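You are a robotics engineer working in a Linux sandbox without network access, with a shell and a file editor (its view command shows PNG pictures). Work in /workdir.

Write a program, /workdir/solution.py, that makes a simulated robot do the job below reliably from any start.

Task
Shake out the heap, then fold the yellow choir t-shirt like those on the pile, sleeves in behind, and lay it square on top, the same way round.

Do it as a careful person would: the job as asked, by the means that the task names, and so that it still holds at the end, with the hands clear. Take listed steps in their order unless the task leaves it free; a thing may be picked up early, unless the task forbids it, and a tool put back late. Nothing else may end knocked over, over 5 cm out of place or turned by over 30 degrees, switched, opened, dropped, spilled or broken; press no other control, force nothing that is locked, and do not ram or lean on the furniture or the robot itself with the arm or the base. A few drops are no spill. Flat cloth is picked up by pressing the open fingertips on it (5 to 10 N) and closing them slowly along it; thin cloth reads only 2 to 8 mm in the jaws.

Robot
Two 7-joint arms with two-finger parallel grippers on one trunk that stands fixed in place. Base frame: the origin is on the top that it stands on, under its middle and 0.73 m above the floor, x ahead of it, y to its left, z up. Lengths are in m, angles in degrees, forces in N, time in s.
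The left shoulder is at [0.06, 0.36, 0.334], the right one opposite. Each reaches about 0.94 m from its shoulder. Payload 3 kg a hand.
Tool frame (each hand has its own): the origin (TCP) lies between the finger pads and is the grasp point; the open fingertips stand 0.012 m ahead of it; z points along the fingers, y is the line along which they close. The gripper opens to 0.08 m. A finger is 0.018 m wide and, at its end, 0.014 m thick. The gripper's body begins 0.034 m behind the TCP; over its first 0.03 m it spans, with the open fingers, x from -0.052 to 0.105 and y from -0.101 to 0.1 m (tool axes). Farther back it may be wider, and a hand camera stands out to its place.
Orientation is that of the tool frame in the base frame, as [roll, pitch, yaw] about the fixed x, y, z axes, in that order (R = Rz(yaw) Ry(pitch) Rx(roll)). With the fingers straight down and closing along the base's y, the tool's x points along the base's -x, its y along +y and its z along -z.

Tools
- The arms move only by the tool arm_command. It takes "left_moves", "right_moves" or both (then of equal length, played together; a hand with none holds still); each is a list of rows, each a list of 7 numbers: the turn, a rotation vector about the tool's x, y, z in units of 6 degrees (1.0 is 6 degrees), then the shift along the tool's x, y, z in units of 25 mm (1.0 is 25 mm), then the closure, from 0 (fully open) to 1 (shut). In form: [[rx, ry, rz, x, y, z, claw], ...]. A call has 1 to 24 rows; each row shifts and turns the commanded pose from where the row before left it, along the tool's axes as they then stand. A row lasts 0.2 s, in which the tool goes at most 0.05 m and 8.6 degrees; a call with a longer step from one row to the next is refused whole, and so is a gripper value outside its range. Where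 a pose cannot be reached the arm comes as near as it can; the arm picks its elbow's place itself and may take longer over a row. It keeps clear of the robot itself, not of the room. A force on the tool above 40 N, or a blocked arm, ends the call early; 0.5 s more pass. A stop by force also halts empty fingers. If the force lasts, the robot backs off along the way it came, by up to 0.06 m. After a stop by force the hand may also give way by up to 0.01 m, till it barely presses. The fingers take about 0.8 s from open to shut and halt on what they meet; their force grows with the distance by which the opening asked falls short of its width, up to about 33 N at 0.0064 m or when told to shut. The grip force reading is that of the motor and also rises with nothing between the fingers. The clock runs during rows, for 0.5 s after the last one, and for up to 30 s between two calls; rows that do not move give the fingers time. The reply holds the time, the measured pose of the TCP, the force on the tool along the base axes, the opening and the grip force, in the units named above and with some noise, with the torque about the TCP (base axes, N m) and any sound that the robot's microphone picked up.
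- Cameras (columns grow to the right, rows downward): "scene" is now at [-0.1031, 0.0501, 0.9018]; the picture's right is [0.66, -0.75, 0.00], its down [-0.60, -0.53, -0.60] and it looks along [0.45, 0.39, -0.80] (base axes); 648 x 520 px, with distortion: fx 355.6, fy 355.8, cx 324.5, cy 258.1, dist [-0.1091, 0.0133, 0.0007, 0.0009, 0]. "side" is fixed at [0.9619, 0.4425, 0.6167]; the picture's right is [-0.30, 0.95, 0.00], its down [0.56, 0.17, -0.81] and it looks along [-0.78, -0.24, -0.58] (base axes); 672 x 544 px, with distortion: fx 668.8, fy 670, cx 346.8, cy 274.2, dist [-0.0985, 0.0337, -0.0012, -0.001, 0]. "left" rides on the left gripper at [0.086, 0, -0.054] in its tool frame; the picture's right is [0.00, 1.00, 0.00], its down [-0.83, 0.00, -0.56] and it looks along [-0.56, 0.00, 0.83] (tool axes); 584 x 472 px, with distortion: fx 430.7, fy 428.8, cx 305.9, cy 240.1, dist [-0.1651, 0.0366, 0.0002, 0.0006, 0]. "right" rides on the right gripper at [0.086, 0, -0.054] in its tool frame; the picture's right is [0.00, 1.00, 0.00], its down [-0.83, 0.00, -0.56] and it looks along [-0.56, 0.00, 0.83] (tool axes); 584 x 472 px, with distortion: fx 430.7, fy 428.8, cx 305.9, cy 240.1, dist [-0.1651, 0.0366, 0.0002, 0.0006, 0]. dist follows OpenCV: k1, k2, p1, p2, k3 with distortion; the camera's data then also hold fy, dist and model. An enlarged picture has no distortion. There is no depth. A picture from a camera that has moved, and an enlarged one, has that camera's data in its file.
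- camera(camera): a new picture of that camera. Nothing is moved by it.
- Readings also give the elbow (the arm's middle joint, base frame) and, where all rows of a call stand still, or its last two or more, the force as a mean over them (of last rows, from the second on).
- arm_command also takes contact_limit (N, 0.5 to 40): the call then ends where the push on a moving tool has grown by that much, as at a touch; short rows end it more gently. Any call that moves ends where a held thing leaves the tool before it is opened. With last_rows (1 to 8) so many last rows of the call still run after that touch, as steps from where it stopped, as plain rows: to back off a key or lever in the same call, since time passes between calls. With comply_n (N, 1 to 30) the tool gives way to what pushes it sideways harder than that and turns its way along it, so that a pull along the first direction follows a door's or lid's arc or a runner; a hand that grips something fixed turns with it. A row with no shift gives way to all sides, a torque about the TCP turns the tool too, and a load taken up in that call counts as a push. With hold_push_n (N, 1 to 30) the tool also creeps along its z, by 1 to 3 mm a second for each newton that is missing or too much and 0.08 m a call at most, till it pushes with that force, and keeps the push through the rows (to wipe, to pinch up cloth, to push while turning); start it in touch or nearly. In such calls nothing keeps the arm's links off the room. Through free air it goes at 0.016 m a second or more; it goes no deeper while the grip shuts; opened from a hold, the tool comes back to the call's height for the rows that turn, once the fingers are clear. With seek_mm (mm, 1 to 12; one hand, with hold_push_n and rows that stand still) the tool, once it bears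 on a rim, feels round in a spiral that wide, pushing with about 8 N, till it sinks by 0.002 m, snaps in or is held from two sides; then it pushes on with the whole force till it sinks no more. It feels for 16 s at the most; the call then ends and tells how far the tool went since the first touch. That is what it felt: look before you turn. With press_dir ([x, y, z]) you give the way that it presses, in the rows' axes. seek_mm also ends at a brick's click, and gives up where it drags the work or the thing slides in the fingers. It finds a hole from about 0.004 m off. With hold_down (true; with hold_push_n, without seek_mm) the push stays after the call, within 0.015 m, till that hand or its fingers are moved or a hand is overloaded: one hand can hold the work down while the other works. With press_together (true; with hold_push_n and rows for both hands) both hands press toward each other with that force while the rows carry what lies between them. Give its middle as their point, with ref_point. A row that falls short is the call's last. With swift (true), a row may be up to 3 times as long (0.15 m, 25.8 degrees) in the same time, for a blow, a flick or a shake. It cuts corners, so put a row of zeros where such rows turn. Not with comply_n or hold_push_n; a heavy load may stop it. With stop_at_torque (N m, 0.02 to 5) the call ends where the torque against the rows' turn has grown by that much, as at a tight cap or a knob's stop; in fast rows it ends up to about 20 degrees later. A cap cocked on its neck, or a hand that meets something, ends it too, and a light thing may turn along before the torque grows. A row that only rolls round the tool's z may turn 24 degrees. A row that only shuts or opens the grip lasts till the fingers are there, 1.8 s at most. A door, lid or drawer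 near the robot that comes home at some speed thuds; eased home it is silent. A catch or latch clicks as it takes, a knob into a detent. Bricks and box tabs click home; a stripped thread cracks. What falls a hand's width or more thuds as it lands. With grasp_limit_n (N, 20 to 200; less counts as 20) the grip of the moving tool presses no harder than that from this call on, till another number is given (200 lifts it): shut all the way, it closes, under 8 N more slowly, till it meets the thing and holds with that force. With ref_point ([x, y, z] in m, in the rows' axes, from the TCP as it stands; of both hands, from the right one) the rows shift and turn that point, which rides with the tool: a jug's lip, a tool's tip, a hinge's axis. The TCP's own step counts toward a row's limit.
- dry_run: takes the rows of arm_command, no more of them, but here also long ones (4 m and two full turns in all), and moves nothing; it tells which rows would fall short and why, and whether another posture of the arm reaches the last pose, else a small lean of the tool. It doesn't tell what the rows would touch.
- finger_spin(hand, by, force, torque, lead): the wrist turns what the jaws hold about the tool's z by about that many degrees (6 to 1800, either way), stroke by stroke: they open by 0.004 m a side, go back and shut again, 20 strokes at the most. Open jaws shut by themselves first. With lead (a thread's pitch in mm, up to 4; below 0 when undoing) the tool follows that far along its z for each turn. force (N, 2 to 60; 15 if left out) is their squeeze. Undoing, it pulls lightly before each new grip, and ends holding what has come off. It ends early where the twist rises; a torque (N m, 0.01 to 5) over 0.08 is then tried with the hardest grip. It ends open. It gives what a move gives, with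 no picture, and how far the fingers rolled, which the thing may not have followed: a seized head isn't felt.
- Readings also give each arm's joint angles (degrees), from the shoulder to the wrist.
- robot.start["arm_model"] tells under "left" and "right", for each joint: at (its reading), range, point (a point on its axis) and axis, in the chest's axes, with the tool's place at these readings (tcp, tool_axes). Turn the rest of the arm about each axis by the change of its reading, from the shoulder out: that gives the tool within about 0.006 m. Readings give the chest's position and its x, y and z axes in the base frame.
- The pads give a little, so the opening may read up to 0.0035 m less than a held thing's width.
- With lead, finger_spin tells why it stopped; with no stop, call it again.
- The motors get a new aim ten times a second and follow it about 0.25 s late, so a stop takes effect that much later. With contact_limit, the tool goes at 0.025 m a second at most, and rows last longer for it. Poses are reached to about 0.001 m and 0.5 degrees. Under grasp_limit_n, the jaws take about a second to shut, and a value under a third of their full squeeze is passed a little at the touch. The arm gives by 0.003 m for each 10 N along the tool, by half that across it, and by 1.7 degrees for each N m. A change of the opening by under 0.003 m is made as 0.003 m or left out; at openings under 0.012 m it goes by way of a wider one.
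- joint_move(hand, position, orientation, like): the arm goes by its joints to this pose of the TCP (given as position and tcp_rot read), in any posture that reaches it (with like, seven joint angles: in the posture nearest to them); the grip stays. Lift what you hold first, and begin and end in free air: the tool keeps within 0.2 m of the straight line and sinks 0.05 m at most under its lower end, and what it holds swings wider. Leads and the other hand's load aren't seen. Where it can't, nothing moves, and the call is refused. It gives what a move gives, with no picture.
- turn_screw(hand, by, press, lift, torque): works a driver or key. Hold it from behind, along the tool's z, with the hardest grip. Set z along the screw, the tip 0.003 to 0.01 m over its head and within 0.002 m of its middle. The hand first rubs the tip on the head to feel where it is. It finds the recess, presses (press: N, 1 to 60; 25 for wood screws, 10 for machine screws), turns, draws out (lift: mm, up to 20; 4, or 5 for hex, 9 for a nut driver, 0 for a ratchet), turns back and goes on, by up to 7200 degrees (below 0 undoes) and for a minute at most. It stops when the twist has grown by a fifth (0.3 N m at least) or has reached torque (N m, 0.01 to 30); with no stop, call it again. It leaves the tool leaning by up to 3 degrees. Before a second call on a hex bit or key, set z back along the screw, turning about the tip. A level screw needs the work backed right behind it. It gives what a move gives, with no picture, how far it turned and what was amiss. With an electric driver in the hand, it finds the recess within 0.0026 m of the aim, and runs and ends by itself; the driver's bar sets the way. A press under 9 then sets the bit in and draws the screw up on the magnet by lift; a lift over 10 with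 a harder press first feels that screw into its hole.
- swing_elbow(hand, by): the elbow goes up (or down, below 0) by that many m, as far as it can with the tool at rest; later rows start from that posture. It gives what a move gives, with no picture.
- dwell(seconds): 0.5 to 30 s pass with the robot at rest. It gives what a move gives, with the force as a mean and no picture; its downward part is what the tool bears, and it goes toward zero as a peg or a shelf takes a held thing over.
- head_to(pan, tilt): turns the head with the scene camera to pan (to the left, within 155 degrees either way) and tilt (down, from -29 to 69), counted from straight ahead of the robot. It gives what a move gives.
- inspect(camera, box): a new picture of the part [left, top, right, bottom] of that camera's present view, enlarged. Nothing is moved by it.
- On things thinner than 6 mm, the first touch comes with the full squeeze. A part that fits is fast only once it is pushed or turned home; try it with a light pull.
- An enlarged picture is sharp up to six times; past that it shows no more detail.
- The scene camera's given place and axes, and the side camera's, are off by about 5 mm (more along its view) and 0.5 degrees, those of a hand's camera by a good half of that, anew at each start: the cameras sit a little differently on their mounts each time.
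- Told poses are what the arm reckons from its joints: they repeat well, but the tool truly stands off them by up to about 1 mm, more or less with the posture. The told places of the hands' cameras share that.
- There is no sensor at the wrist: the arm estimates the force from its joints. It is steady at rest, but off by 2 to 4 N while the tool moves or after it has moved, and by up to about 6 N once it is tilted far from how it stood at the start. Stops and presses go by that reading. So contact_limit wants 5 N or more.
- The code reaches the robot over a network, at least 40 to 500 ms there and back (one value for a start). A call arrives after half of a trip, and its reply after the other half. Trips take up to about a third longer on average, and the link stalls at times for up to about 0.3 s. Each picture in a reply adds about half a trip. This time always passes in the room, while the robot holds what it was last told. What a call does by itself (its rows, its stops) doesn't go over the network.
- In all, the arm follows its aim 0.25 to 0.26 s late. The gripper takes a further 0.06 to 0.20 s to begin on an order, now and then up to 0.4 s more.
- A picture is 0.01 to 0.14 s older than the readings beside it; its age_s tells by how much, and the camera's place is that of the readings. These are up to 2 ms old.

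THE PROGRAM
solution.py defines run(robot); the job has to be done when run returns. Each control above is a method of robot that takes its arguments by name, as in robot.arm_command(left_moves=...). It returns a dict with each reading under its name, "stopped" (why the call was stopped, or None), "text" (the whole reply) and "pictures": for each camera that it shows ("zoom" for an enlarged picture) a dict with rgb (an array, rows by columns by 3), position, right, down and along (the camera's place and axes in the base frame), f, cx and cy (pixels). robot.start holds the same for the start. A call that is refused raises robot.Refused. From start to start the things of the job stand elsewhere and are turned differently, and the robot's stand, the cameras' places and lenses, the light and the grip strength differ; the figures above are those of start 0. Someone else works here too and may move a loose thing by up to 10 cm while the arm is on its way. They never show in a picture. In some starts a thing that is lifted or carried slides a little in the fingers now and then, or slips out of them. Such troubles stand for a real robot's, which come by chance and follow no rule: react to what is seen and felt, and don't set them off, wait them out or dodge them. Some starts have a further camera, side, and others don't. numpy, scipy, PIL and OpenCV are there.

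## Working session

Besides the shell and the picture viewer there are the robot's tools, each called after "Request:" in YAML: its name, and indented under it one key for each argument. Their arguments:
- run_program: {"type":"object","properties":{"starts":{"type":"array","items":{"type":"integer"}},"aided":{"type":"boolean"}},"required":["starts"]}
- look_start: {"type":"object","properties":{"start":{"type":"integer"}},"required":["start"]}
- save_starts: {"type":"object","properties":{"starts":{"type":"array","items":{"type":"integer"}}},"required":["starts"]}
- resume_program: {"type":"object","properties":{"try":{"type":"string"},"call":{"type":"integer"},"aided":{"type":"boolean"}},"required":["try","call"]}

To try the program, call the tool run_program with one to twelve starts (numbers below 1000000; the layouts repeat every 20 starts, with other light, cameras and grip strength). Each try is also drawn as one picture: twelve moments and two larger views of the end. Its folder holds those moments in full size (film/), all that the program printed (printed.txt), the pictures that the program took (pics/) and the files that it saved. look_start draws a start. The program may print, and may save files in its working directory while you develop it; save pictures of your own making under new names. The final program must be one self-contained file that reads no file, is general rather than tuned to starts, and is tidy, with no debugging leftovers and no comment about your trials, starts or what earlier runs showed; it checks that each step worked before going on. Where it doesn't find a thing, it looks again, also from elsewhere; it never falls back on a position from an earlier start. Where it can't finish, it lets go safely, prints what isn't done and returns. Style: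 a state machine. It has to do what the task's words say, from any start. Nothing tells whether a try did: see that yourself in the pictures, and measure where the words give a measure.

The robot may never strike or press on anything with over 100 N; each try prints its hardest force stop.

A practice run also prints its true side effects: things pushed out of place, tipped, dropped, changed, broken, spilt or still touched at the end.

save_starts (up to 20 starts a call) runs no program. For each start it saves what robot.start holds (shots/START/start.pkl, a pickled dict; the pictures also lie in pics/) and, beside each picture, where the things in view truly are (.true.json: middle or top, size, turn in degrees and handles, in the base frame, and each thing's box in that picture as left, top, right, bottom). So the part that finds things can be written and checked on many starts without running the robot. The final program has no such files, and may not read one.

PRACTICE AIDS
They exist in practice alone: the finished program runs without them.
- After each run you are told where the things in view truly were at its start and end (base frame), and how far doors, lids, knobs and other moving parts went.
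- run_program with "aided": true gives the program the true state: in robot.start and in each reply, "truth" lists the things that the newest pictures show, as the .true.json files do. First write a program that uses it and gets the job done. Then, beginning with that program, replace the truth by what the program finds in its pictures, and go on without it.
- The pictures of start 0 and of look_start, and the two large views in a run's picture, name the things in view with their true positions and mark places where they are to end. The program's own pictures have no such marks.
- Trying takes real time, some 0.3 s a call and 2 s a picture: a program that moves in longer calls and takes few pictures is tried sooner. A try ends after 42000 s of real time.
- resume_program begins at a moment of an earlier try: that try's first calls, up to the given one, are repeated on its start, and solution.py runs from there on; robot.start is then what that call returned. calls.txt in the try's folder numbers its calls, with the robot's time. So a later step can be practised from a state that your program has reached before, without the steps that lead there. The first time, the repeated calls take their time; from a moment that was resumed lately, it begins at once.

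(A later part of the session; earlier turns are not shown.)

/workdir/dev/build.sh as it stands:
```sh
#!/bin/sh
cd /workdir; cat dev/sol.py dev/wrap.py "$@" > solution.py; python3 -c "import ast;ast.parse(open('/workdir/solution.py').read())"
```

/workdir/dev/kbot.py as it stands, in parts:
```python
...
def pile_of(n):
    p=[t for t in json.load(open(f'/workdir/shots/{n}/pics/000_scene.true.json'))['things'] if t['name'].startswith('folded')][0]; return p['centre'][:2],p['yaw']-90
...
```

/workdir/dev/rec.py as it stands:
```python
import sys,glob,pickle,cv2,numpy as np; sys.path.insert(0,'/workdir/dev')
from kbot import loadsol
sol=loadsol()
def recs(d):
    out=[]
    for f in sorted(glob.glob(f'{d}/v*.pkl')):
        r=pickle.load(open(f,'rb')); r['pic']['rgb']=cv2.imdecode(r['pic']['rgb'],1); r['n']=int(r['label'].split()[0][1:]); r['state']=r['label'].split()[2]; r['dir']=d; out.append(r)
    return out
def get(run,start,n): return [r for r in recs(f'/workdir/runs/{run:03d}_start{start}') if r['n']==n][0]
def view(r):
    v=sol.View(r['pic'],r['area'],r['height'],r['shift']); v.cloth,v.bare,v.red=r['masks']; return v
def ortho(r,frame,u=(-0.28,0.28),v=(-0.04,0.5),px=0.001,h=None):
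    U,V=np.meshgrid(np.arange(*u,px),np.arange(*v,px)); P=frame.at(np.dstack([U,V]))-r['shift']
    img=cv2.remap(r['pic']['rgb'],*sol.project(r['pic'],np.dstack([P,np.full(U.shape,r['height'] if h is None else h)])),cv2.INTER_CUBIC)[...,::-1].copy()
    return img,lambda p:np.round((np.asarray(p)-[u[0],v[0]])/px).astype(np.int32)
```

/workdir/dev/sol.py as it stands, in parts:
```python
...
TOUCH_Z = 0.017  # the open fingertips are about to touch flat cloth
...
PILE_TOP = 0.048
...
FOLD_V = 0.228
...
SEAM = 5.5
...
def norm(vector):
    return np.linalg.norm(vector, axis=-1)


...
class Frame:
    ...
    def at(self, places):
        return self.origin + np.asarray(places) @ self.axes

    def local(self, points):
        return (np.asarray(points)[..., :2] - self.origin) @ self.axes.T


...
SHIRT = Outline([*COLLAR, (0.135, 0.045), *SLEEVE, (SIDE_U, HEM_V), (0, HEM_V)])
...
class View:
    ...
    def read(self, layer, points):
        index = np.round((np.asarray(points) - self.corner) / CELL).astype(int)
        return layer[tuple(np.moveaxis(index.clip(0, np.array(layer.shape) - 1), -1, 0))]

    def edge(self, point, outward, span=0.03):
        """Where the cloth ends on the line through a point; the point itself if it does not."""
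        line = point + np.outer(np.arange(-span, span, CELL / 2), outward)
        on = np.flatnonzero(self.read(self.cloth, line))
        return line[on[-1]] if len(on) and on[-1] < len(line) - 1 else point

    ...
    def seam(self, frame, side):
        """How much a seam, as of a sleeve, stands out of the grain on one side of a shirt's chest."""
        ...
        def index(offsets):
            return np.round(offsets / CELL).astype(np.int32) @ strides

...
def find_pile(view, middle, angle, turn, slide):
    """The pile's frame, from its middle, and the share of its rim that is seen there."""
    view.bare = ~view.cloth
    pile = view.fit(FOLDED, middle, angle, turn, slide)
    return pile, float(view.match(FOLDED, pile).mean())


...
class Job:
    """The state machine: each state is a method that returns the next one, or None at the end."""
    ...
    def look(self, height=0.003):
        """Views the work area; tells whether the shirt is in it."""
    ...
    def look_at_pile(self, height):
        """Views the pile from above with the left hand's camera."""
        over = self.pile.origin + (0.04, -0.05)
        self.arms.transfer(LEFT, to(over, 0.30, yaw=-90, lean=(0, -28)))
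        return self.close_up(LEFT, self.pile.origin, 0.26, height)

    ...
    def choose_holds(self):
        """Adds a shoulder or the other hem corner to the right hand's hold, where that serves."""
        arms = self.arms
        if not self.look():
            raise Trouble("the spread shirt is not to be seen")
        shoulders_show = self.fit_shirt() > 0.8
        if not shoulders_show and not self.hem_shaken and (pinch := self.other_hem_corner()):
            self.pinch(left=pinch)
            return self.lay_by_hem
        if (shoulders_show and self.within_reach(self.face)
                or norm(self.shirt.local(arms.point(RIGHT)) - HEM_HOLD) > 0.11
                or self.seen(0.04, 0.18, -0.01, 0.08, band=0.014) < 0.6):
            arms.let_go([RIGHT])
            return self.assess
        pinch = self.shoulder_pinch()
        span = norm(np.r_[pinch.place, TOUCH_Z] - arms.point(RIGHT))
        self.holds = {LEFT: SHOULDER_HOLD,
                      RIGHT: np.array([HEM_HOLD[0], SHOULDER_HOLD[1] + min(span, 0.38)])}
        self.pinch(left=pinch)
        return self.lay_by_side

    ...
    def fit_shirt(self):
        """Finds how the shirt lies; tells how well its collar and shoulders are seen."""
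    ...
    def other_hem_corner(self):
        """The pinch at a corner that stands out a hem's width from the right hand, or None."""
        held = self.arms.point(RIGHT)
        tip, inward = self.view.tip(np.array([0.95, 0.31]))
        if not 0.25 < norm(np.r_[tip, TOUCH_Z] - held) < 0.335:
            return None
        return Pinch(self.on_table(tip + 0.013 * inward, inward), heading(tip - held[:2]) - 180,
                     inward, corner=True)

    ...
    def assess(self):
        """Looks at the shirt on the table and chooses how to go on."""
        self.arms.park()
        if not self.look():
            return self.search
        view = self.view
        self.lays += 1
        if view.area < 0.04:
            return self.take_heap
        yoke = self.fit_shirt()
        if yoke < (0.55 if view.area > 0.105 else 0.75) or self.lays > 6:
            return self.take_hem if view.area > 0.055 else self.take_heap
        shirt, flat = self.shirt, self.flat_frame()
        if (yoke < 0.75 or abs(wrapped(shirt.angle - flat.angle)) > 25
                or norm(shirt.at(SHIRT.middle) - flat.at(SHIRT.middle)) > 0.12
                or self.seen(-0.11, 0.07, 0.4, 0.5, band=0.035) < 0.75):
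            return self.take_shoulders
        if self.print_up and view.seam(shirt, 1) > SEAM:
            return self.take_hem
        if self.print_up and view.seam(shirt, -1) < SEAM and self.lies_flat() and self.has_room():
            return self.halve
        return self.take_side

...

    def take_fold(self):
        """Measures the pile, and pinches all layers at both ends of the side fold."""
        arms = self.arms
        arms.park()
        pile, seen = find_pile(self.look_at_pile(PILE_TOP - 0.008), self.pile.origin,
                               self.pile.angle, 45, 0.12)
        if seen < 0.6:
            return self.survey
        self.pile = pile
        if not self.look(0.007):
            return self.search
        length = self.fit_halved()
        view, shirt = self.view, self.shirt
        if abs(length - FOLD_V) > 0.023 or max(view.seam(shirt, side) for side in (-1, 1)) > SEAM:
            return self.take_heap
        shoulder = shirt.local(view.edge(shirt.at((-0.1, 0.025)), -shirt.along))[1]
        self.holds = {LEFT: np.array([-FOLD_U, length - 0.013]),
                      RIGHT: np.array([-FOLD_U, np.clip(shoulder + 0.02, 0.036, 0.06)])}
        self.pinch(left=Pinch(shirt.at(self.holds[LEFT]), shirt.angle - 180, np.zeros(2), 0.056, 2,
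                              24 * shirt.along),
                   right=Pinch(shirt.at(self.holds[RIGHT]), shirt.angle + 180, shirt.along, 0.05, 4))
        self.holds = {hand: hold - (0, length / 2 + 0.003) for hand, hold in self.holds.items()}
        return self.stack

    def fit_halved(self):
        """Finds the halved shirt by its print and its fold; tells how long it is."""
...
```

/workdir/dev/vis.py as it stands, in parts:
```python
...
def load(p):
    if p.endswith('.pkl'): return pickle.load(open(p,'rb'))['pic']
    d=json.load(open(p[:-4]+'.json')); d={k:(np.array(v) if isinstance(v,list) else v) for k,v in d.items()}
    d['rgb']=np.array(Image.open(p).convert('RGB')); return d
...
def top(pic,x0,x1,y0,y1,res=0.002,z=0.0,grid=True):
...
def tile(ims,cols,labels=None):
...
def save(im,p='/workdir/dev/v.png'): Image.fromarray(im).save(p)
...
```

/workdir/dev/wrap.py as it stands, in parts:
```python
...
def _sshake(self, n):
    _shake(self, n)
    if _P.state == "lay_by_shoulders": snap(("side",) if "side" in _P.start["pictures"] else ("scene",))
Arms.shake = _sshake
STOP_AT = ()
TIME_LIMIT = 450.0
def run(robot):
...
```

View /workdir/dev/v.png

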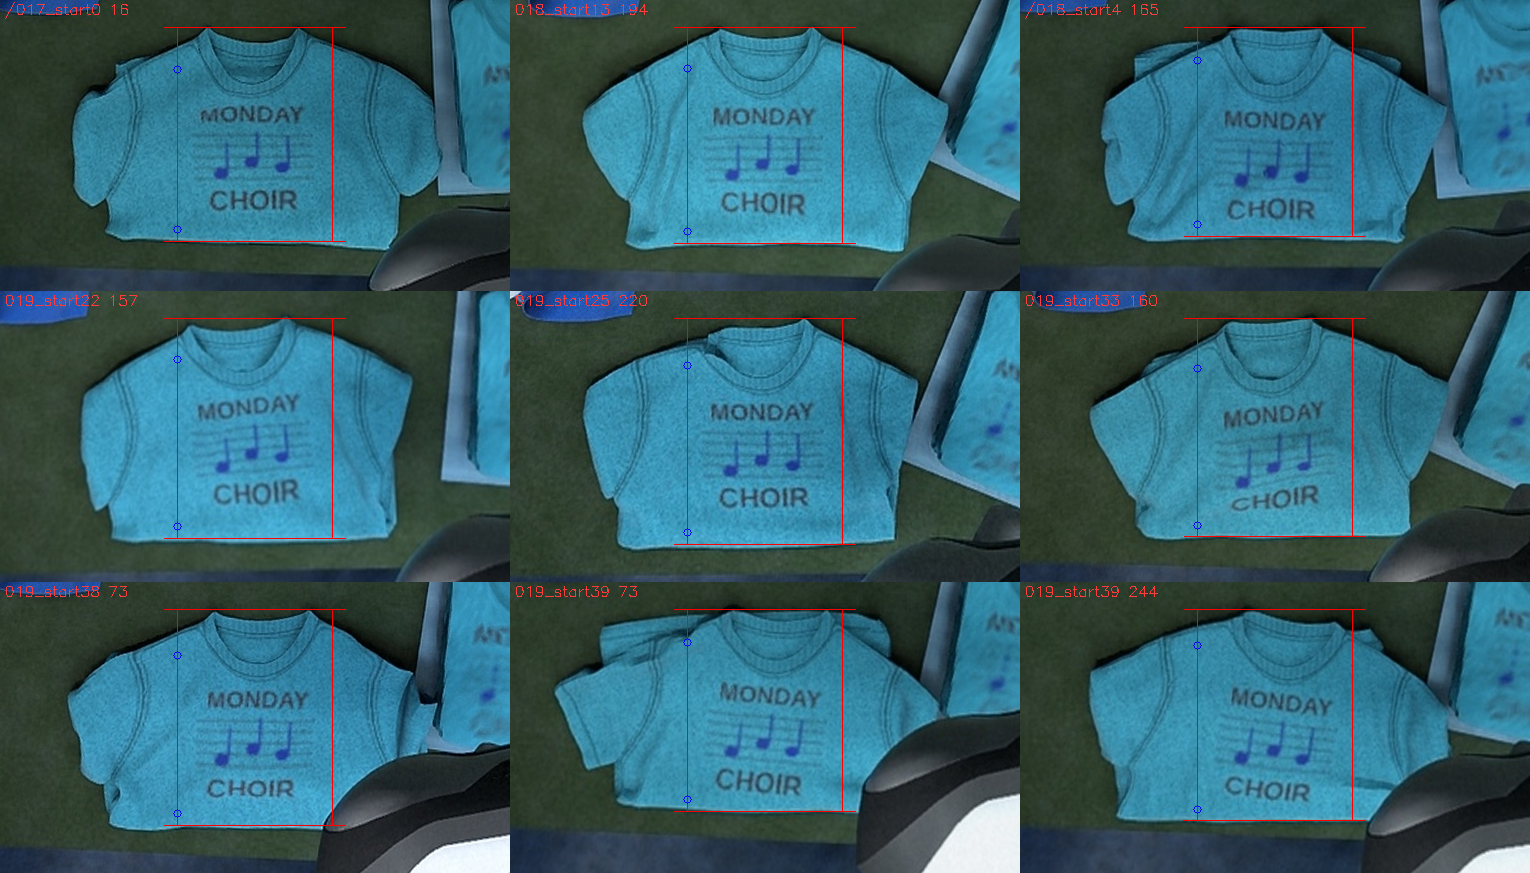

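```bash
cd /workdir/dev; python3 - <<'E'
s=open('sol.py').read()
old=s[s.index("    def take_fold(self):"):s.index("        shoulder = shirt.local(view.edge(shirt.at((-0.1, 0.025))")]
new='''    def take_fold(self):
        """Checks the halved shirt and the pile, and pinches all layers at the side fold's ends."""
        self.arms.park()
        if not self.look(0.007):
            return self.search
        length = self.fit_halved()
        view, shirt = self.view, self.shirt
        if abs(length - FOLD_V) > 0.023 or max(view.seam(shirt, side) for side in (-1, 1)) > SEAM:
            return self.take_heap
        pile, seen = find_pile(self.look_at_pile(PILE_TOP - 0.008), self.pile.origin,
                               self.pile.angle, 45, 0.12)
        if seen < 0.6:
            return self.survey
        self.pile = pile
'''
s=s.replace(old,new)
open('sol.py','w').write(s)
E
cat > chk_assess.py <<'E'
import sys,re; sys.path.insert(0,'/workdir/dev')
from rec import *
from vis import top,tile,save
F=sol.Frame; ims=[];labs=[]; res=0.0018
px=lambda p:(int((0.14-p[1])/res),int((0.62-p[0])/res))
class A:
    holding=set()
    def point(s,h): return s.p[h]
    def park(s,*a): pass
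    def let_go(s,*a): pass
states=sys.argv[1].split(',')
for d in [x for a in sys.argv[2:] for x in sorted(glob.glob(f'/workdir/runs/{a}_start*' if '_' not in a else f'/workdir/runs/{a}'))]:
    C=pickle.load(open(d+'/calls.pkl','rb')); n=int(d.split('start')[-1])%20
    from kbot import pile_of
    for r in recs(d):
        if r['state'] not in states or r['area'][0][0]!=0.06: continue
        rd=[c for c in C if c[0]<=r['n'] and 'right_position' in c[3]][-1][3]
        job=sol.Job.__new__(sol.Job); job.view=v=view(r); job.arms=A(); job.arms.p={h:np.array(rd[h+'_position']) for h in sol.HANDS}
        job.look=lambda *a:True; job.lays=1; job.hem_shaken=False; job.table_edge=0.545; job.pile=F(*pile_of(n)); job.shirt=None
        P=[]; job.pinch=lambda **k:P.extend(k.values())
        nxt=getattr(job,r['state'])()
        im=top(r['pic'],0.08,0.62,-0.53,0.14,res=res,z=0.003,grid=False)
        if job.shirt: cv2.polylines(im,[np.array([px(p-r['shift']) for p in job.shirt.at(sol.SHIRT.ring)])],True,(0,255,255),1)
        for p in P: cv2.circle(im,px(p.place-r['shift']),5,(255,0,0),2)
        ims.append(im); labs.append(d[-2:]+f" #{r['n']} {nxt.__name__} a{v.area*1000:.0f}")
save(tile(ims,5,labs))
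E
python3 chk_assess.py choose_holds 019
```

```text
(no output)
```

View /workdir/dev/v.png

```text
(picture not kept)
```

```bash
cd /workdir/dev; python3 - <<'E'
import sys,re; sys.path.insert(0,'/workdir/dev')
from rec import *
for d in [x for a in ('018','019') for x in sorted(glob.glob(f'/workdir/runs/{a}_start*'))]:
    C=pickle.load(open(d+'/calls.pkl','rb'))
    for r in recs(d):
        if r['state']!='choose_holds' or r['area'][0][0]!=0.06: continue
        rd=[c for c in C if c[0]<=r['n'] and 'right_position' in c[3]][-1][3]; held=np.array(rd['right_position']); v=view(r)
        tip,inw=v.tip(np.array([0.95,0.31])); t2,_=v.tip(np.array([1,0.0]))
        print(d[-11:],r['n'],'held',held.round(3),'tip',tip.round(3),'d %.3f'%np.linalg.norm(np.r_[tip,0.017]-held),'inw',inw.round(2),'a%.0f'%(v.area*1000))
E
```

```text
019_start22 38 held [ 0.361 -0.441  0.069] tip [ 0.506 -0.226] d 0.264 inw [-1.   -0.09] a72
019_start22 72 held [ 0.36  -0.452  0.07 ] tip [ 0.544 -0.04 ] d 0.455 inw [-0.85 -0.53] a96
019_start22 94 held [ 0.362 -0.438  0.069] tip [ 0.532 -0.096] d 0.385 inw [-0.83 -0.56] a86
019_start25 37 held [ 0.36  -0.418  0.07 ] tip [ 0.542 -0.104] d 0.367 inw [-0.93 -0.36] a95
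019_start25 80 held [ 0.361 -0.441  0.069] tip [ 0.508 -0.238] d 0.256 inw [-1.   -0.04] a77
019_start25 114 held [ 0.361 -0.427  0.07 ] tip [ 0.524 -0.28 ] d 0.226 inw [-0.99 -0.12] a80
019_start25 148 held [ 0.36  -0.431  0.071] tip [ 0.538 -0.224] d 0.278 inw [-0.98 -0.21] a82
019_start27 38 held [ 0.36  -0.433  0.07 ] tip [ 0.502 -0.198] d 0.280 inw [-0.97 -0.25] a65
019_start27 72 held [ 0.36  -0.432  0.071] tip [ 0.526 -0.244] d 0.257 inw [-0.99 -0.17] a66
019_start27 106 held [ 0.36  -0.432  0.07 ] tip [ 0.55  -0.042] d 0.437 inw [-0.96 -0.26] a101
019_start27 128 held [ 0.36  -0.451  0.07 ] tip [ 0.494 -0.208] d 0.283 inw [-0.95 -0.31] a58
019_start27 162 held [ 0.359 -0.43   0.07 ] tip [ 0.504 -0.16 ] d 0.311 inw [-0.84 -0.54] a67
019_start27 216 held [ 0.36  -0.429  0.07 ] tip [ 0.544 -0.158] d 0.332 inw [-0.82 -0.57] a79
019_start33 40 held [ 0.36  -0.406  0.07 ] tip [ 0.42  -0.062] d 0.353 inw [-0.85 -0.53] a64
019_start33 62 held [ 0.359 -0.454  0.07 ] tip [ 0.39  -0.094] d 0.365 inw [-1.    0.05] a53
019_start33 84 held [ 0.361 -0.451  0.069] tip [ 0.532 -0.092] d 0.402 inw [-0.79 -0.61] a85
019_start33 106 held [ 0.36  -0.451  0.071] tip [ 0.522 -0.25 ] d 0.263 inw [-0.99 -0.13] a82
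019_start38 37 held [ 0.359 -0.453  0.071] tip [ 0.552 -0.188] d 0.332 inw [-0.95 -0.3 ] a98
019_start39 37 held [ 0.361 -0.456  0.07 ] tip [ 0.546 -0.192] d 0.327 inw [-0.95 -0.33] a91
019_start39 109 held [ 0.361 -0.45   0.07 ] tip [ 0.466 -0.08 ] d 0.389 inw [-0.95 -0.31] a90
019_start39 182 held [ 0.36  -0.426  0.07 ] tip [ 0.488 -0.11 ] d 0.345 inw [-0.86 -0.5 ] a79
019_start39 204 held [ 0.362 -0.454  0.069] tip [ 0.542 -0.13 ] d 0.375 inw [-0.93 -0.38] a93
```

```bash
cd /workdir/dev; python3 - <<'E'
s=open('sol.py').read()
s=s.replace("shoulders_show = self.fit_shirt() > 0.8\n","shoulders_show = self.fit_shirt() > 0.8 and self.view.area > 0.08\n")
s=s.replace("if not 0.25 < norm(np.r_[tip, TOUCH_Z] - held) < 0.335:","if not 0.21 < norm(np.r_[tip, TOUCH_Z] - held) < 0.305:")
open('sol.py','w').write(s)
E
python3 chk_assess.py assess 019; python3 -c "
from PIL import Image
im=Image.open('/workdir/dev/v.png'); print(im.size); im.resize((im.width*4//5,im.height*4//5)).save('/workdir/dev/v.png')"
```

```text
(1865, 2100)
```

View /workdir/dev/v.png

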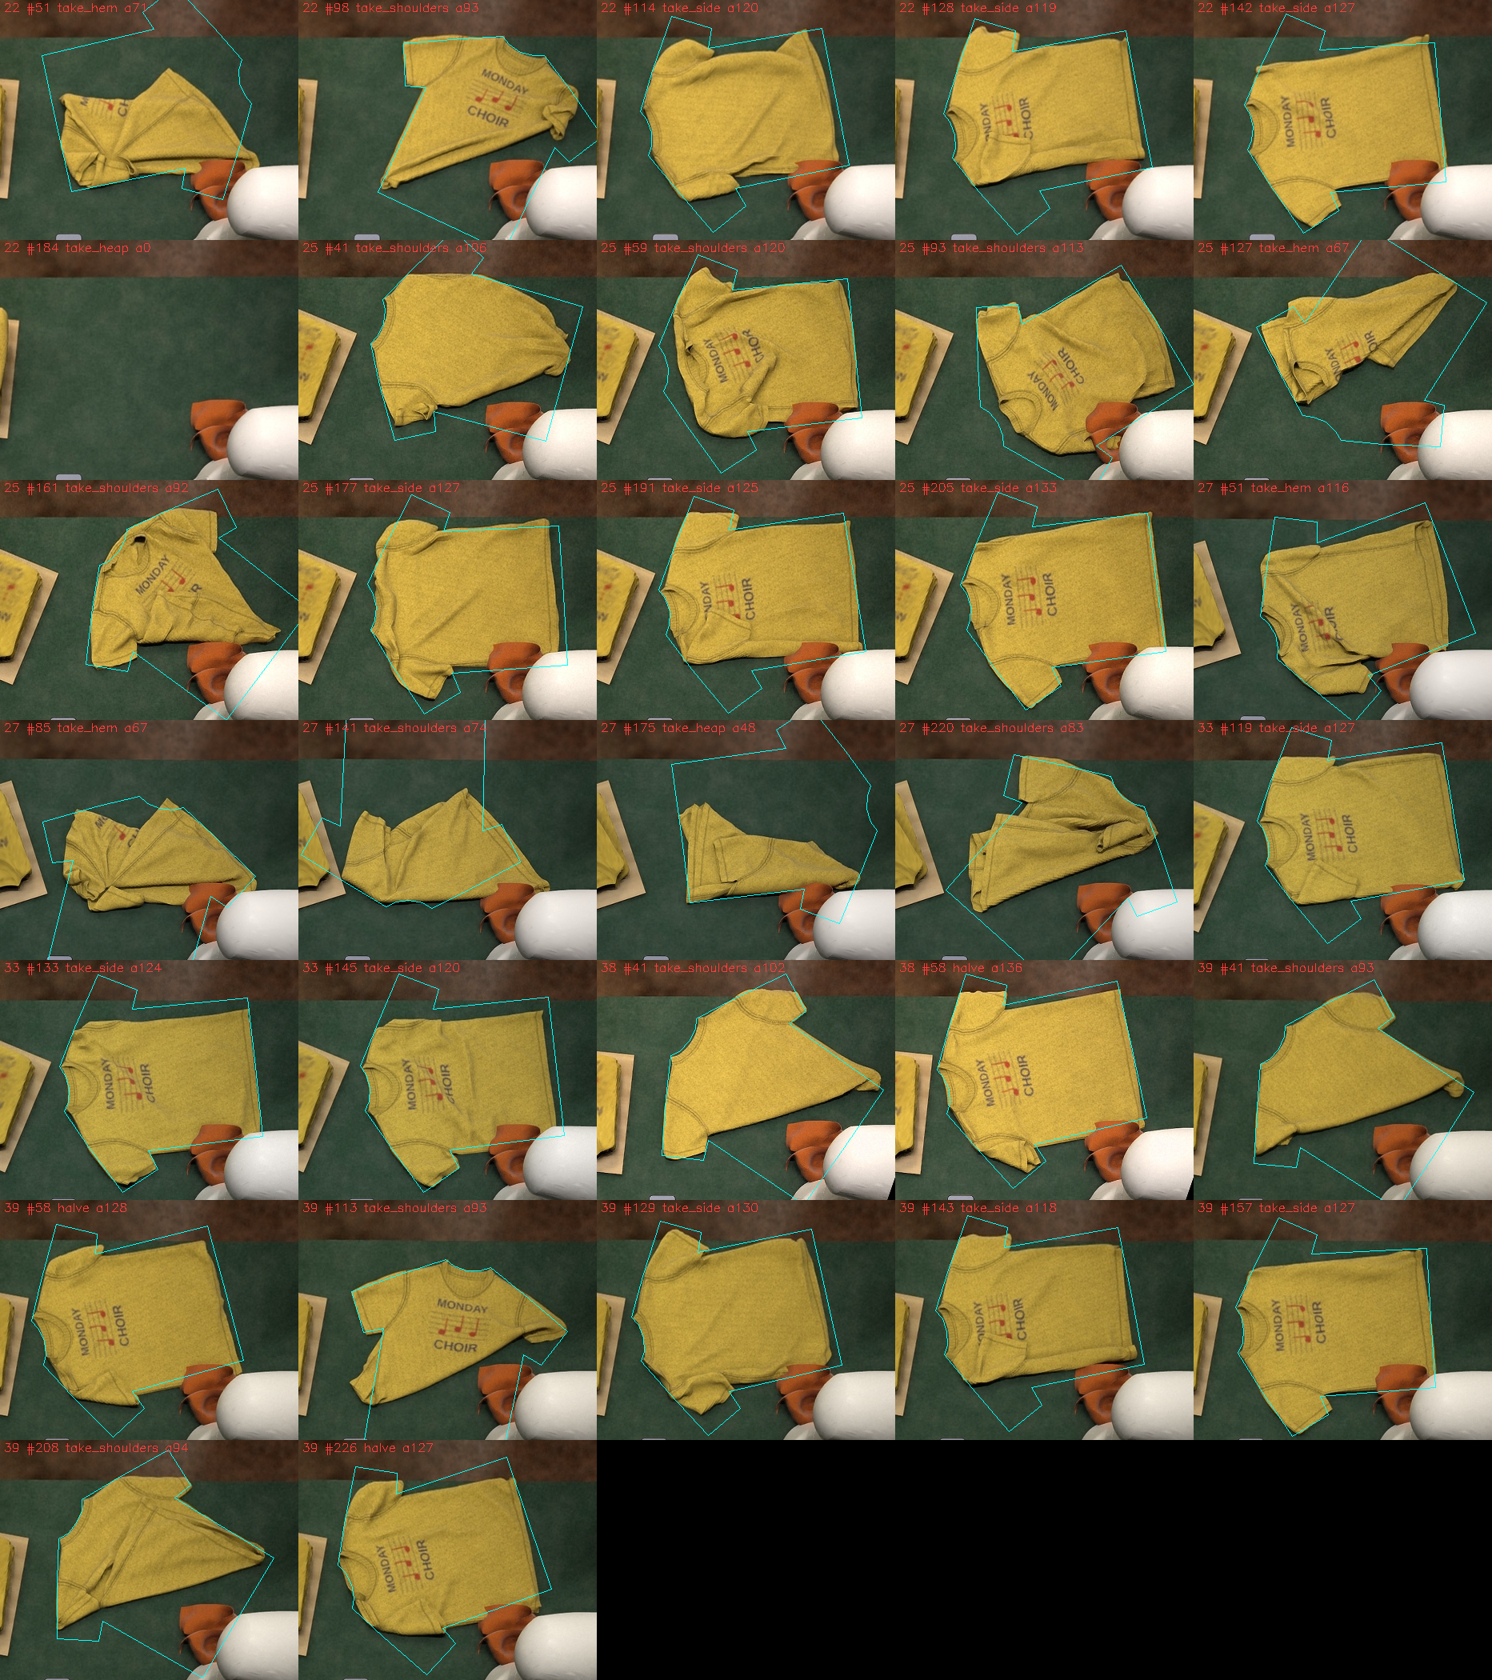

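```bash
cd /workdir/dev; python3 - <<'E'
s=open('sol.py').read()
s=s.replace("        if yoke < (0.55 if view.area > 0.105 else 0.75) or self.lays > 6:\n","        if yoke < np.interp(view.area, [0.075, 0.085, 0.1, 0.11], [1, 0.75, 0.75, 0.55]) or self.lays > 6:\n")
open('sol.py','w').write(s)
w=open('wrap.py').read()
w=w.replace('if _P.state == "lay_by_shoulders": snap','if _P.state in ("lay_by_shoulders", "lay_by_hem"): snap').replace("TIME_LIMIT = 450.0","TIME_LIMIT = 600.0")
open('wrap.py','w').write(w)
E
./build.sh; cat mrun.py; (time timeout 550 python3 mrun.py "[(0,0),(13,0)]" "dict(limit=220)") 2>&1 | tail -30 | cut -c1-400
```

```text
import sys,time,os,shutil,io,contextlib,importlib.util,traceback; os.environ['OPENBLAS_NUM_THREADS']='1'; sys.path.insert(0,'/workdir/dev')
from free import *
import cv2; cv2.setNumThreads(1)
def go(spec):
    n,seed,kw=spec; d=f'/tmp/m/r{n}_{seed}'; shutil.rmtree(d,ignore_errors=True); os.makedirs(d); os.chdir(d)
    sp=importlib.util.spec_from_file_location('sol','/workdir/solution.py'); sol=importlib.util.module_from_spec(sp); sp.loader.exec_module(sol)
    kw=dict(kw); sol.TIME_LIMIT=kw.pop('limit',300); flat=kw.pop('flat',None); m=Mock(n,seed,heap=flat is None,**kw)
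    if flat is not None:
        ymax=min(0.03,m.pc[1]-0.16); m.c.flat([0.30-0.21*ymax,ymax],-80,up=bool(flat)); m.idle(0.5); sol.DevJob.take_heap=lambda j,f=sol.DevJob.take_heap:f(j) if j.head else j.assess
    m.begin(); t=time.time(); out=io.StringIO()
    say=m.say
    def say2(*a):
        k=len(m.warn); say(*a)
        if len(m.warn)>k: sol.log('   !!',*a)
    m.say=say2; step=sol.DevJob.step
    def step2(job,state):
        try: pickle.dump((m,{k:v for k,v in job.__dict__.items() if k in('head','shift','table_edge','print_up','relays','holds')},job.pile and (job.pile.origin,job.pile.angle),job.shirt and (job.shirt.origin,job.shirt.angle)),open(f's_{state.__name__}.pkl','wb')) if 0 else 0
        finally: return step(job,state)
    with contextlib.redirect_stdout(out):
        try: sol.run(m)
        except Exception: traceback.print_exc(file=out)
    m.mat=lambda u,v:Free.mat(m,u,v); sc=Free.score(m)
    for k,e in enumerate(([0,0,1.5],[0.7,-1,0.6])): cv2.imwrite(f'x{k} {sc if k==0 else ""}.png',m.view(v3(m.pc,0.05)+e,v3(m.pc,0.05),f=1300,w=310,h=310)[...,::-1])
    st=[l.split()[1] for l in open('log.txt') if l.startswith('==')]
    return f'--- {n},{seed} t={m.t:.0f} real={time.time()-t:.0f} {sc}\n'+' '.join(st)+'\n'+out.getvalue()[-1500:]
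if __name__=='__main__':
    kw=eval(sys.argv[2]) if len(sys.argv)>2 else {}
    with Pool(2,maxtasksperchild=1) as p:
        for r in p.imap(go,[(n,s,kw) for n,s in eval(sys.argv[1])]): print(r,flush=True)
--- 0,0 t=235 real=149 L237 W242 e35,-406,43,-353 c-395 h22
survey take_heap hang hang take_second_corner spread choose_holds assess take_shoulders lay_by_shoulders assess take_side lay_by_side assess halve take_fold recover assess take_hem hang take_second_corner spread choose_holds lay_by_hem
   !! t=72.3 body hits left -0.001
   !! t=74.3 body hits left -0.012
   !! t=107.7 room/own right  [0.02  0.212 0.166] [ 0.33 -0.39  0.42] [   0.  -47.   -5.  145.   -3.   92. -115.]
take_fold: the fingers found no hold
Not done: the shirt does not lie folded on the pile.

--- 13,0 t=234 real=151 L172 W238 e192,-287,135,-238 c-256 h38
survey take_heap hang hang take_second_corner spread choose_holds assess take_hem hang take_second_corner spread choose_holds assess take_heap hang hang take_second_corner spread choose_holds assess take_hem hang take_second_corner spread choose_holds lay_by_hem
Not done: the shirt does not lie folded on the pile.


real	2m33.090s
user	4m58.254s
sys	0m0.777s
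```

```bash
cd /workdir/dev; grep -n -B4 -A3 '!!' /tmp/m/r0_0/log.txt | cut -c1-220; grep -n "body hits" -B6 mock.py | cut -c1-260; tail -12 /tmp/m/r13_0/log.txt | cut -c1-200
```

```text
58-  #43 t=68.9 r=49 a | l5 [0.316, -0.029, 0.11] F[0, 0, 0.0] g34.0 e0.14,0.25 q3=9 | r5 [0.511, -0.182, 0.11] F[0, 0, 0.0] g34.0 e0.20,-0.30 q3=-2
59-  #44 t=71.1 r=50 j | r0 [0.511, -0.182, 0.11] F[0, 0, 0.0] g34.0 e0.20,-0.28 q3=-17
60-    offset [0.0, 0.004] agree 0.993
61-    offset [-0.004, 0.0] agree 0.972
62:   !! body hits left -0.001
63-  #47 t=73.1 r=52 a | l4 [0.316, -0.029, 0.018] F[0, 0, 0.0] g34.0 e0.19,0.19 q3=-2 | r4 [0.511, -0.182, 0.018] F[0, 0, 0.0] g34.0 e0.25,-0.25 q3=-10
64:   !! body hits left -0.012
65-  #48 t=75.6 r=53 a | l9 [0.317, -0.03, 0.016] F[0, 0, 11.2] g1.9 e0.19,0.18 q3=-2 | r9 [0.51, -0.181, 0.016] F[0, 0, 11.2] g5.7 e0.26,-0.25 q3=-10
66-== lay_by_shoulders after #48 t=75.6 holding=['left', 'right']
67-  #49 t=79.1 r=54 a | l14 [0.493, -0.034, 0.547] F[0, 0, 0.0] g1.9 e0.15,0.28 q3=5 | r14 [0.408, -0.266, 0.547] F[0, 0, 0.0] g5.7 e-0.03,-0.42 q3=-8
--
90-  #64 t=103.2 r=66 a | l9 [0.469, 0.01, 0.015] F[0, 0, 7.6] g1.9 e0.25,0.20 q3=1 | r9 [0.501, -0.342, 0.015] F[0, 0, 7.6] g3.8 e0.27,-0.35 q3=-0
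91-== lay_by_side after #64 t=103.2 holding=['left', 'right']
92-  #65 t=105.1 r=67 a | l6 [0.376, 0.013, 0.443] F[0, 0, 0.0] g1.9 e0.05,0.36 q3=3 | r6 [0.513, -0.315, 0.448] F[0, 0, 0.0] g3.8 e0.04,-0.36 q3=2
93-  #66 t=106.6 r=67 a | l4 [0.376, 0.013, 0.443] F[0, 0, 0.0] g1.9 e0.05,0.36 q3=3 | r4 [0.513, -0.315, 0.448] F[0, 0, 0.0] g3.8 e0.04,-0.36 q3=2
94:   !! room/own right  [0.02, 0.212, 0.166] [0.33, -0.39, 0.42] [0.0, -47.0, -5.0, 145.0, -3.0, 92.0, -115.0]
95-  #67 t=111.5 r=69 a | l21 [0.439, 0.039, 0.028] F[0, 0, 0.0] g1.9 e0.23,0.23 q3=4 | r21 [0.576, -0.29, 0.028] F[0, 0, 0.0] g3.8 e0.28,-0.33 q3=-1
96-  #68 t=112.6 r=70 a | l2 [0.439, 0.039, 0.028] F[0, 0, 0.0] g35.0 e0.23,0.23 q3=4 | r2 [0.576, -0.29, 0.028] F[0, 0, 0.0] g35.0 e0.28,-0.33 q3=-1
97-== assess after #68 t=112.6 holding=[]
75-                e=np.isin(c.E,H['k']).sum(1)==1; st=np.linalg.norm(c.X[c.E[e,0]]-c.X[c.E[e,1]],axis=1)/c.EL[e]
76-                if f>0.95 and len(st) and np.sort(st)[-2:].mean()>1.5:
77-                    s.say('overstretch',h,round(st.max(),2)); c.W[H['k']]=1; H.update(k=H['k'][:0],thick=0.0)
78-            cen=p+R@[0.0265,0,-0.064]
79-            if np.abs(c.X[:,:3]-cen).max(1).min()<0.11: OB.append(box(cen,[0.06,0.085,0.03],R,rad=0.025,mu=0.2,vel=vel)); active|=np.linalg.norm(vel)>0.002
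80-            low=min((p+R@[x,y,-0.034])[2]-s.support(p+R@[x,y,-0.034]) for x in(-0.052,0.105) for y in(-0.1,0.1))
81:            if low<0: s.say('body hits',h,round(low,3))
  #133 t=213.8 r=137 a | l8 [0.425, -0.008, 0.548] F[0, 0, 0.0] g1.9 e0.10,0.32 q3=2 | r8 [0.475, -0.292, 0.55] F[0, 0, 0.0] g1.9 e0.02,-0.39 q3=-9
    truth [[0.45100000500679016, -0.13500000536441803, 0.4740000069141388], [0.4749999940395355, -0.2980000078678131, 0.5429999828338623], [0.4259999990463257, 0.007000000216066837, 0.5329999923706055
  #135 t=219.0 r=141 a | l21 [0.247, -0.197, 0.07] F[0, 0, 0.0] g1.9 e0.19,0.16 q3=20 | r21 [0.383, -0.454, 0.07] F[0, 0, 0.0] g1.9 e0.17,-0.37 q3=-25
  #136 t=220.1 r=142 a | l2 [0.247, -0.197, 0.07] F[0, 0, 0.0] g35.0 e0.19,0.16 q3=20
  #137 t=221.2 r=143 a | l2 [0.247, -0.197, 0.17] F[0, 0, 0.0] g35.0 e0.16,0.20 q3=26
  #138 t=223.4 r=144 j | l0 [0.44, 0.27, 0.28] F[0, 0, 0.0] g35.0 e0.02,0.40 q3=-12
  #139 t=224.5 r=145 a | l2 [0.44, 0.27, 0.28] F[0, 0, 0.0] g35.0 e0.02,0.40 q3=-12
  #140 t=229.7 r=148 a | r22 [0.38, -0.15, 0.08] F[0, 0, 0.0] g1.9 e0.16,-0.30 q3=4
  #141 t=230.8 r=149 a | r2 [0.38, -0.15, 0.08] F[0, 0, 0.0] g35.0 e0.16,-0.30 q3=4
  #142 t=231.9 r=150 a | r2 [0.38, -0.15, 0.17] F[0, 0, 0.0] g35.0 e0.08,-0.34 q3=5
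  #143 t=234.1 r=152 j | r0 [0.42, -0.55, 0.25] F[0, 0, 0.0] g35.0 e0.03,-0.39 q3=-22
END done False t 234.1 real 152.164
```

```bash
cd /workdir/dev; ./build.sh; cp sol.py sol_020.py
```

```text
(no output)
```

Request:
run_program:
  starts: [20,24,29,30,32,36]

```text
start 20: the program ran to its end; ended at 167 s after 95 calls; force stops 0; side effects: none; picture: runs/020_start20/film.png
truly, at the start (base frame, m): yellow choir t-shirt middle [0.422, 0.481, 0.03], its own corners (two of the hem, then the upper outer ends) [[0.432, 0.513, 0.002], [0.444, 0.454, 0.002], [0.433, 0.37, 0.001], [0.372, 0.517, 0.001]], the middle of its top edge [0.415, 0.463, 0.052], 20% lying open; folded choir t-shirt middle [0.306, 0.204, 0.037], turned 95.0 degrees; folded choir t-shirt middle [0.303, 0.199, 0.016], turned 93.0 degrees; shirt board middle [0.307, 0.202, 0.003], turned 94.0 degrees
truly, at the end (base frame, m): yellow choir t-shirt middle [0.318, 0.202, 0.06], its own corners (two of the hem, then the upper outer ends) [[0.23, 0.167, 0.049], [0.235, 0.228, 0.056], [0.281, 0.157, 0.048], [0.307, 0.232, 0.061]], the middle of its top edge [0.206, 0.187, 0.049], 28% lying open; folded choir t-shirt middle [0.306, 0.204, 0.037], turned 95.0 degrees; folded choir t-shirt middle [0.303, 0.199, 0.016], turned 93.0 degrees; shirt board middle [0.307, 0.202, 0.003], turned 94.0 degrees
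truly, parts that move: brown master box left back ear turns from 90 (shut) to 0 (open) degrees: 0 at the start, 0 to 0 on the way, 0 at the end
Done: the shirt lies folded on the pile.

start 24: the program ran to its end; ended at 615 s after 343 calls; force stops 0; side effects: none; picture: runs/020_start24/film.png
truly, at the start (base frame, m): yellow choir t-shirt middle [0.428, 0.459, 0.03], its own corners (two of the hem, then the upper outer ends) [[0.418, 0.428, 0.002], [0.406, 0.486, 0.002], [0.417, 0.57, 0.001], [0.477, 0.423, 0.001]], the middle of its top edge [0.435, 0.477, 0.051], 19% lying open; folded choir t-shirt middle [0.32, 0.184, 0.037], turned 96.0 degrees; folded choir t-shirt middle [0.316, 0.178, 0.016], turned 95.0 degrees; shirt board middle [0.32, 0.182, 0.003], turned 95.0 degrees
truly, at the end (base frame, m): yellow choir t-shirt middle [0.381, -0.15, 0.031], its own corners (two of the hem, then the upper outer ends) [[0.321, -0.157, 0.056], [0.386, -0.184, 0.082], [0.377, -0.176, 0.005], [0.319, -0.171, 0.004]], the middle of its top edge [0.433, -0.088, 0.002], 17% lying open; folded choir t-shirt middle [0.32, 0.184, 0.037], turned 96.0 degrees; folded choir t-shirt middle [0.316, 0.178, 0.016], turned 95.0 degrees; shirt board middle [0.32, 0.182, 0.003], turned 95.0 degrees
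take_shoulders: the fingers found no hold
Not done: the shirt does not lie folded on the pile.

start 29: the program ran to its end; ended at 179 s after 99 calls; force stops 1, the hardest at 56 N; side effects: none; picture: runs/020_start29/film.png
truly, at the start (base frame, m): yellow choir t-shirt middle [0.422, 0.481, 0.03], its own corners (two of the hem, then the upper outer ends) [[0.432, 0.512, 0.002], [0.444, 0.454, 0.002], [0.433, 0.37, 0.001], [0.373, 0.517, 0.001]], the middle of its top edge [0.415, 0.463, 0.052], 20% lying open; folded choir t-shirt middle [0.344, 0.186, 0.037], turned 99.0 degrees; folded choir t-shirt middle [0.341, 0.178, 0.016], turned 97.0 degrees; shirt board middle [0.344, 0.184, 0.003], turned 98.0 degrees
truly, at the end (base frame, m): yellow choir t-shirt middle [0.355, 0.183, 0.06], its own corners (two of the hem, then the upper outer ends) [[0.259, 0.174, 0.049], [0.254, 0.206, 0.052], [0.351, 0.144, 0.049], [0.309, 0.223, 0.059]], the middle of its top edge [0.244, 0.168, 0.061], 27% lying open; folded choir t-shirt middle [0.344, 0.186, 0.037], turned 99.0 degrees; folded choir t-shirt middle [0.341, 0.178, 0.016], turned 97.0 degrees; shirt board middle [0.344, 0.184, 0.003], turned 98.0 degrees
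Done: the shirt lies folded on the pile.

start 30: the program ran to its end; ended at 423 s after 233 calls; force stops 0; side effects: none; picture: runs/020_start30/film.png
truly, at the start (base frame, m): yellow choir t-shirt middle [0.43, 0.476, 0.033], its own corners (two of the hem, then the upper outer ends) [[0.364, 0.473, 0.002], [0.42, 0.471, 0.001], [0.458, 0.378, 0.001], [0.372, 0.554, 0.006]], the middle of its top edge [0.512, 0.47, 0.002], 20% lying open; folded choir t-shirt middle [0.298, 0.225, 0.037], turned 93.0 degrees; folded choir t-shirt middle [0.294, 0.222, 0.016], turned 92.0 degrees; shirt board middle [0.298, 0.224, 0.003], turned 92.0 degrees
truly, at the end (base frame, m): yellow choir t-shirt middle [0.303, 0.219, 0.06], its own corners (two of the hem, then the upper outer ends) [[0.209, 0.196, 0.054], [0.213, 0.255, 0.051], [0.251, 0.191, 0.048], [0.292, 0.248, 0.056]], the middle of its top edge [0.19, 0.191, 0.051], 28% lying open; folded choir t-shirt middle [0.298, 0.225, 0.037], turned 93.0 degrees; folded choir t-shirt middle [0.294, 0.222, 0.016], turned 92.0 degrees; shirt board middle [0.298, 0.224, 0.003], turned 92.0 degrees
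Done: the shirt lies folded on the pile.

start 32: the program ran to its end; ended at 258 s after 144 calls; force stops 0; side effects: none; picture: runs/020_start32/film.png
truly, at the start (base frame, m): yellow choir t-shirt middle [0.42, 0.464, 0.033], its own corners (two of the hem, then the upper outer ends) [[0.485, 0.467, 0.002], [0.429, 0.469, 0.001], [0.392, 0.562, 0.001], [0.477, 0.387, 0.006]], the middle of its top edge [0.338, 0.47, 0.002], 20% lying open; folded choir t-shirt middle [0.324, 0.22, 0.037], turned 75.0 degrees; folded choir t-shirt middle [0.324, 0.222, 0.016], turned 74.0 degrees; shirt board middle [0.325, 0.218, 0.003], turned 75.0 degrees
truly, at the end (base frame, m): yellow choir t-shirt middle [0.332, 0.214, 0.06], its own corners (two of the hem, then the upper outer ends) [[0.251, 0.246, 0.049], [0.246, 0.284, 0.049], [0.299, 0.174, 0.049], [0.3, 0.248, 0.06]], the middle of its top edge [0.227, 0.256, 0.056], 27% lying open; folded choir t-shirt middle [0.325, 0.22, 0.037], turned 75.0 degrees; folded choir t-shirt middle [0.324, 0.222, 0.016], turned 74.0 degrees; shirt board middle [0.325, 0.218, 0.003], turned 75.0 degrees
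Done: the shirt lies folded on the pile.

start 36: the program ran to its end; ended at 606 s after 339 calls; force stops 1, the hardest at 52 N; side effects: none; picture: runs/020_start36/film.png
truly, at the start (base frame, m): yellow choir t-shirt middle [0.43, 0.476, 0.033], its own corners (two of the hem, then the upper outer ends) [[0.365, 0.473, 0.002], [0.42, 0.471, 0.001], [0.458, 0.378, 0.001], [0.373, 0.554, 0.006]], the middle of its top edge [0.512, 0.47, 0.002], 20% lying open; folded choir t-shirt middle [0.326, 0.176, 0.037], turned 78.0 degrees; folded choir t-shirt middle [0.325, 0.18, 0.016], turned 77.0 degrees; shirt board middle [0.326, 0.174, 0.003], turned 78.0 degrees
truly, at the end (base frame, m): yellow choir t-shirt middle [0.352, -0.183, 0.006], its own corners (two of the hem, then the upper outer ends) [[0.256, -0.424, 0.002], [0.517, -0.342, 0.002], [0.52, -0.08, 0.001], [0.211, -0.148, 0.03]], the middle of its top edge [0.318, 0.012, 0.021], 86% lying open; folded choir t-shirt middle [0.326, 0.176, 0.037], turned 78.0 degrees; folded choir t-shirt middle [0.325, 0.18, 0.016], turned 77.0 degrees; shirt board middle [0.326, 0.174, 0.003], turned 78.0 degrees
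take_side: there is no corner to take
take_side: there is no corner to take
take_side: there is no corner to take
take_side: there is no corner to take
halve: stopped in row 6 (right hand): the arm was blocked (upper arm on something outside); the commanded pose is now the measured one
hang: stopped in row 3 (right hand): the arm was blocked (upper arm on something outside); the commanded pose is now the measured one
Not done: the shirt does not lie folded on the pile.
```

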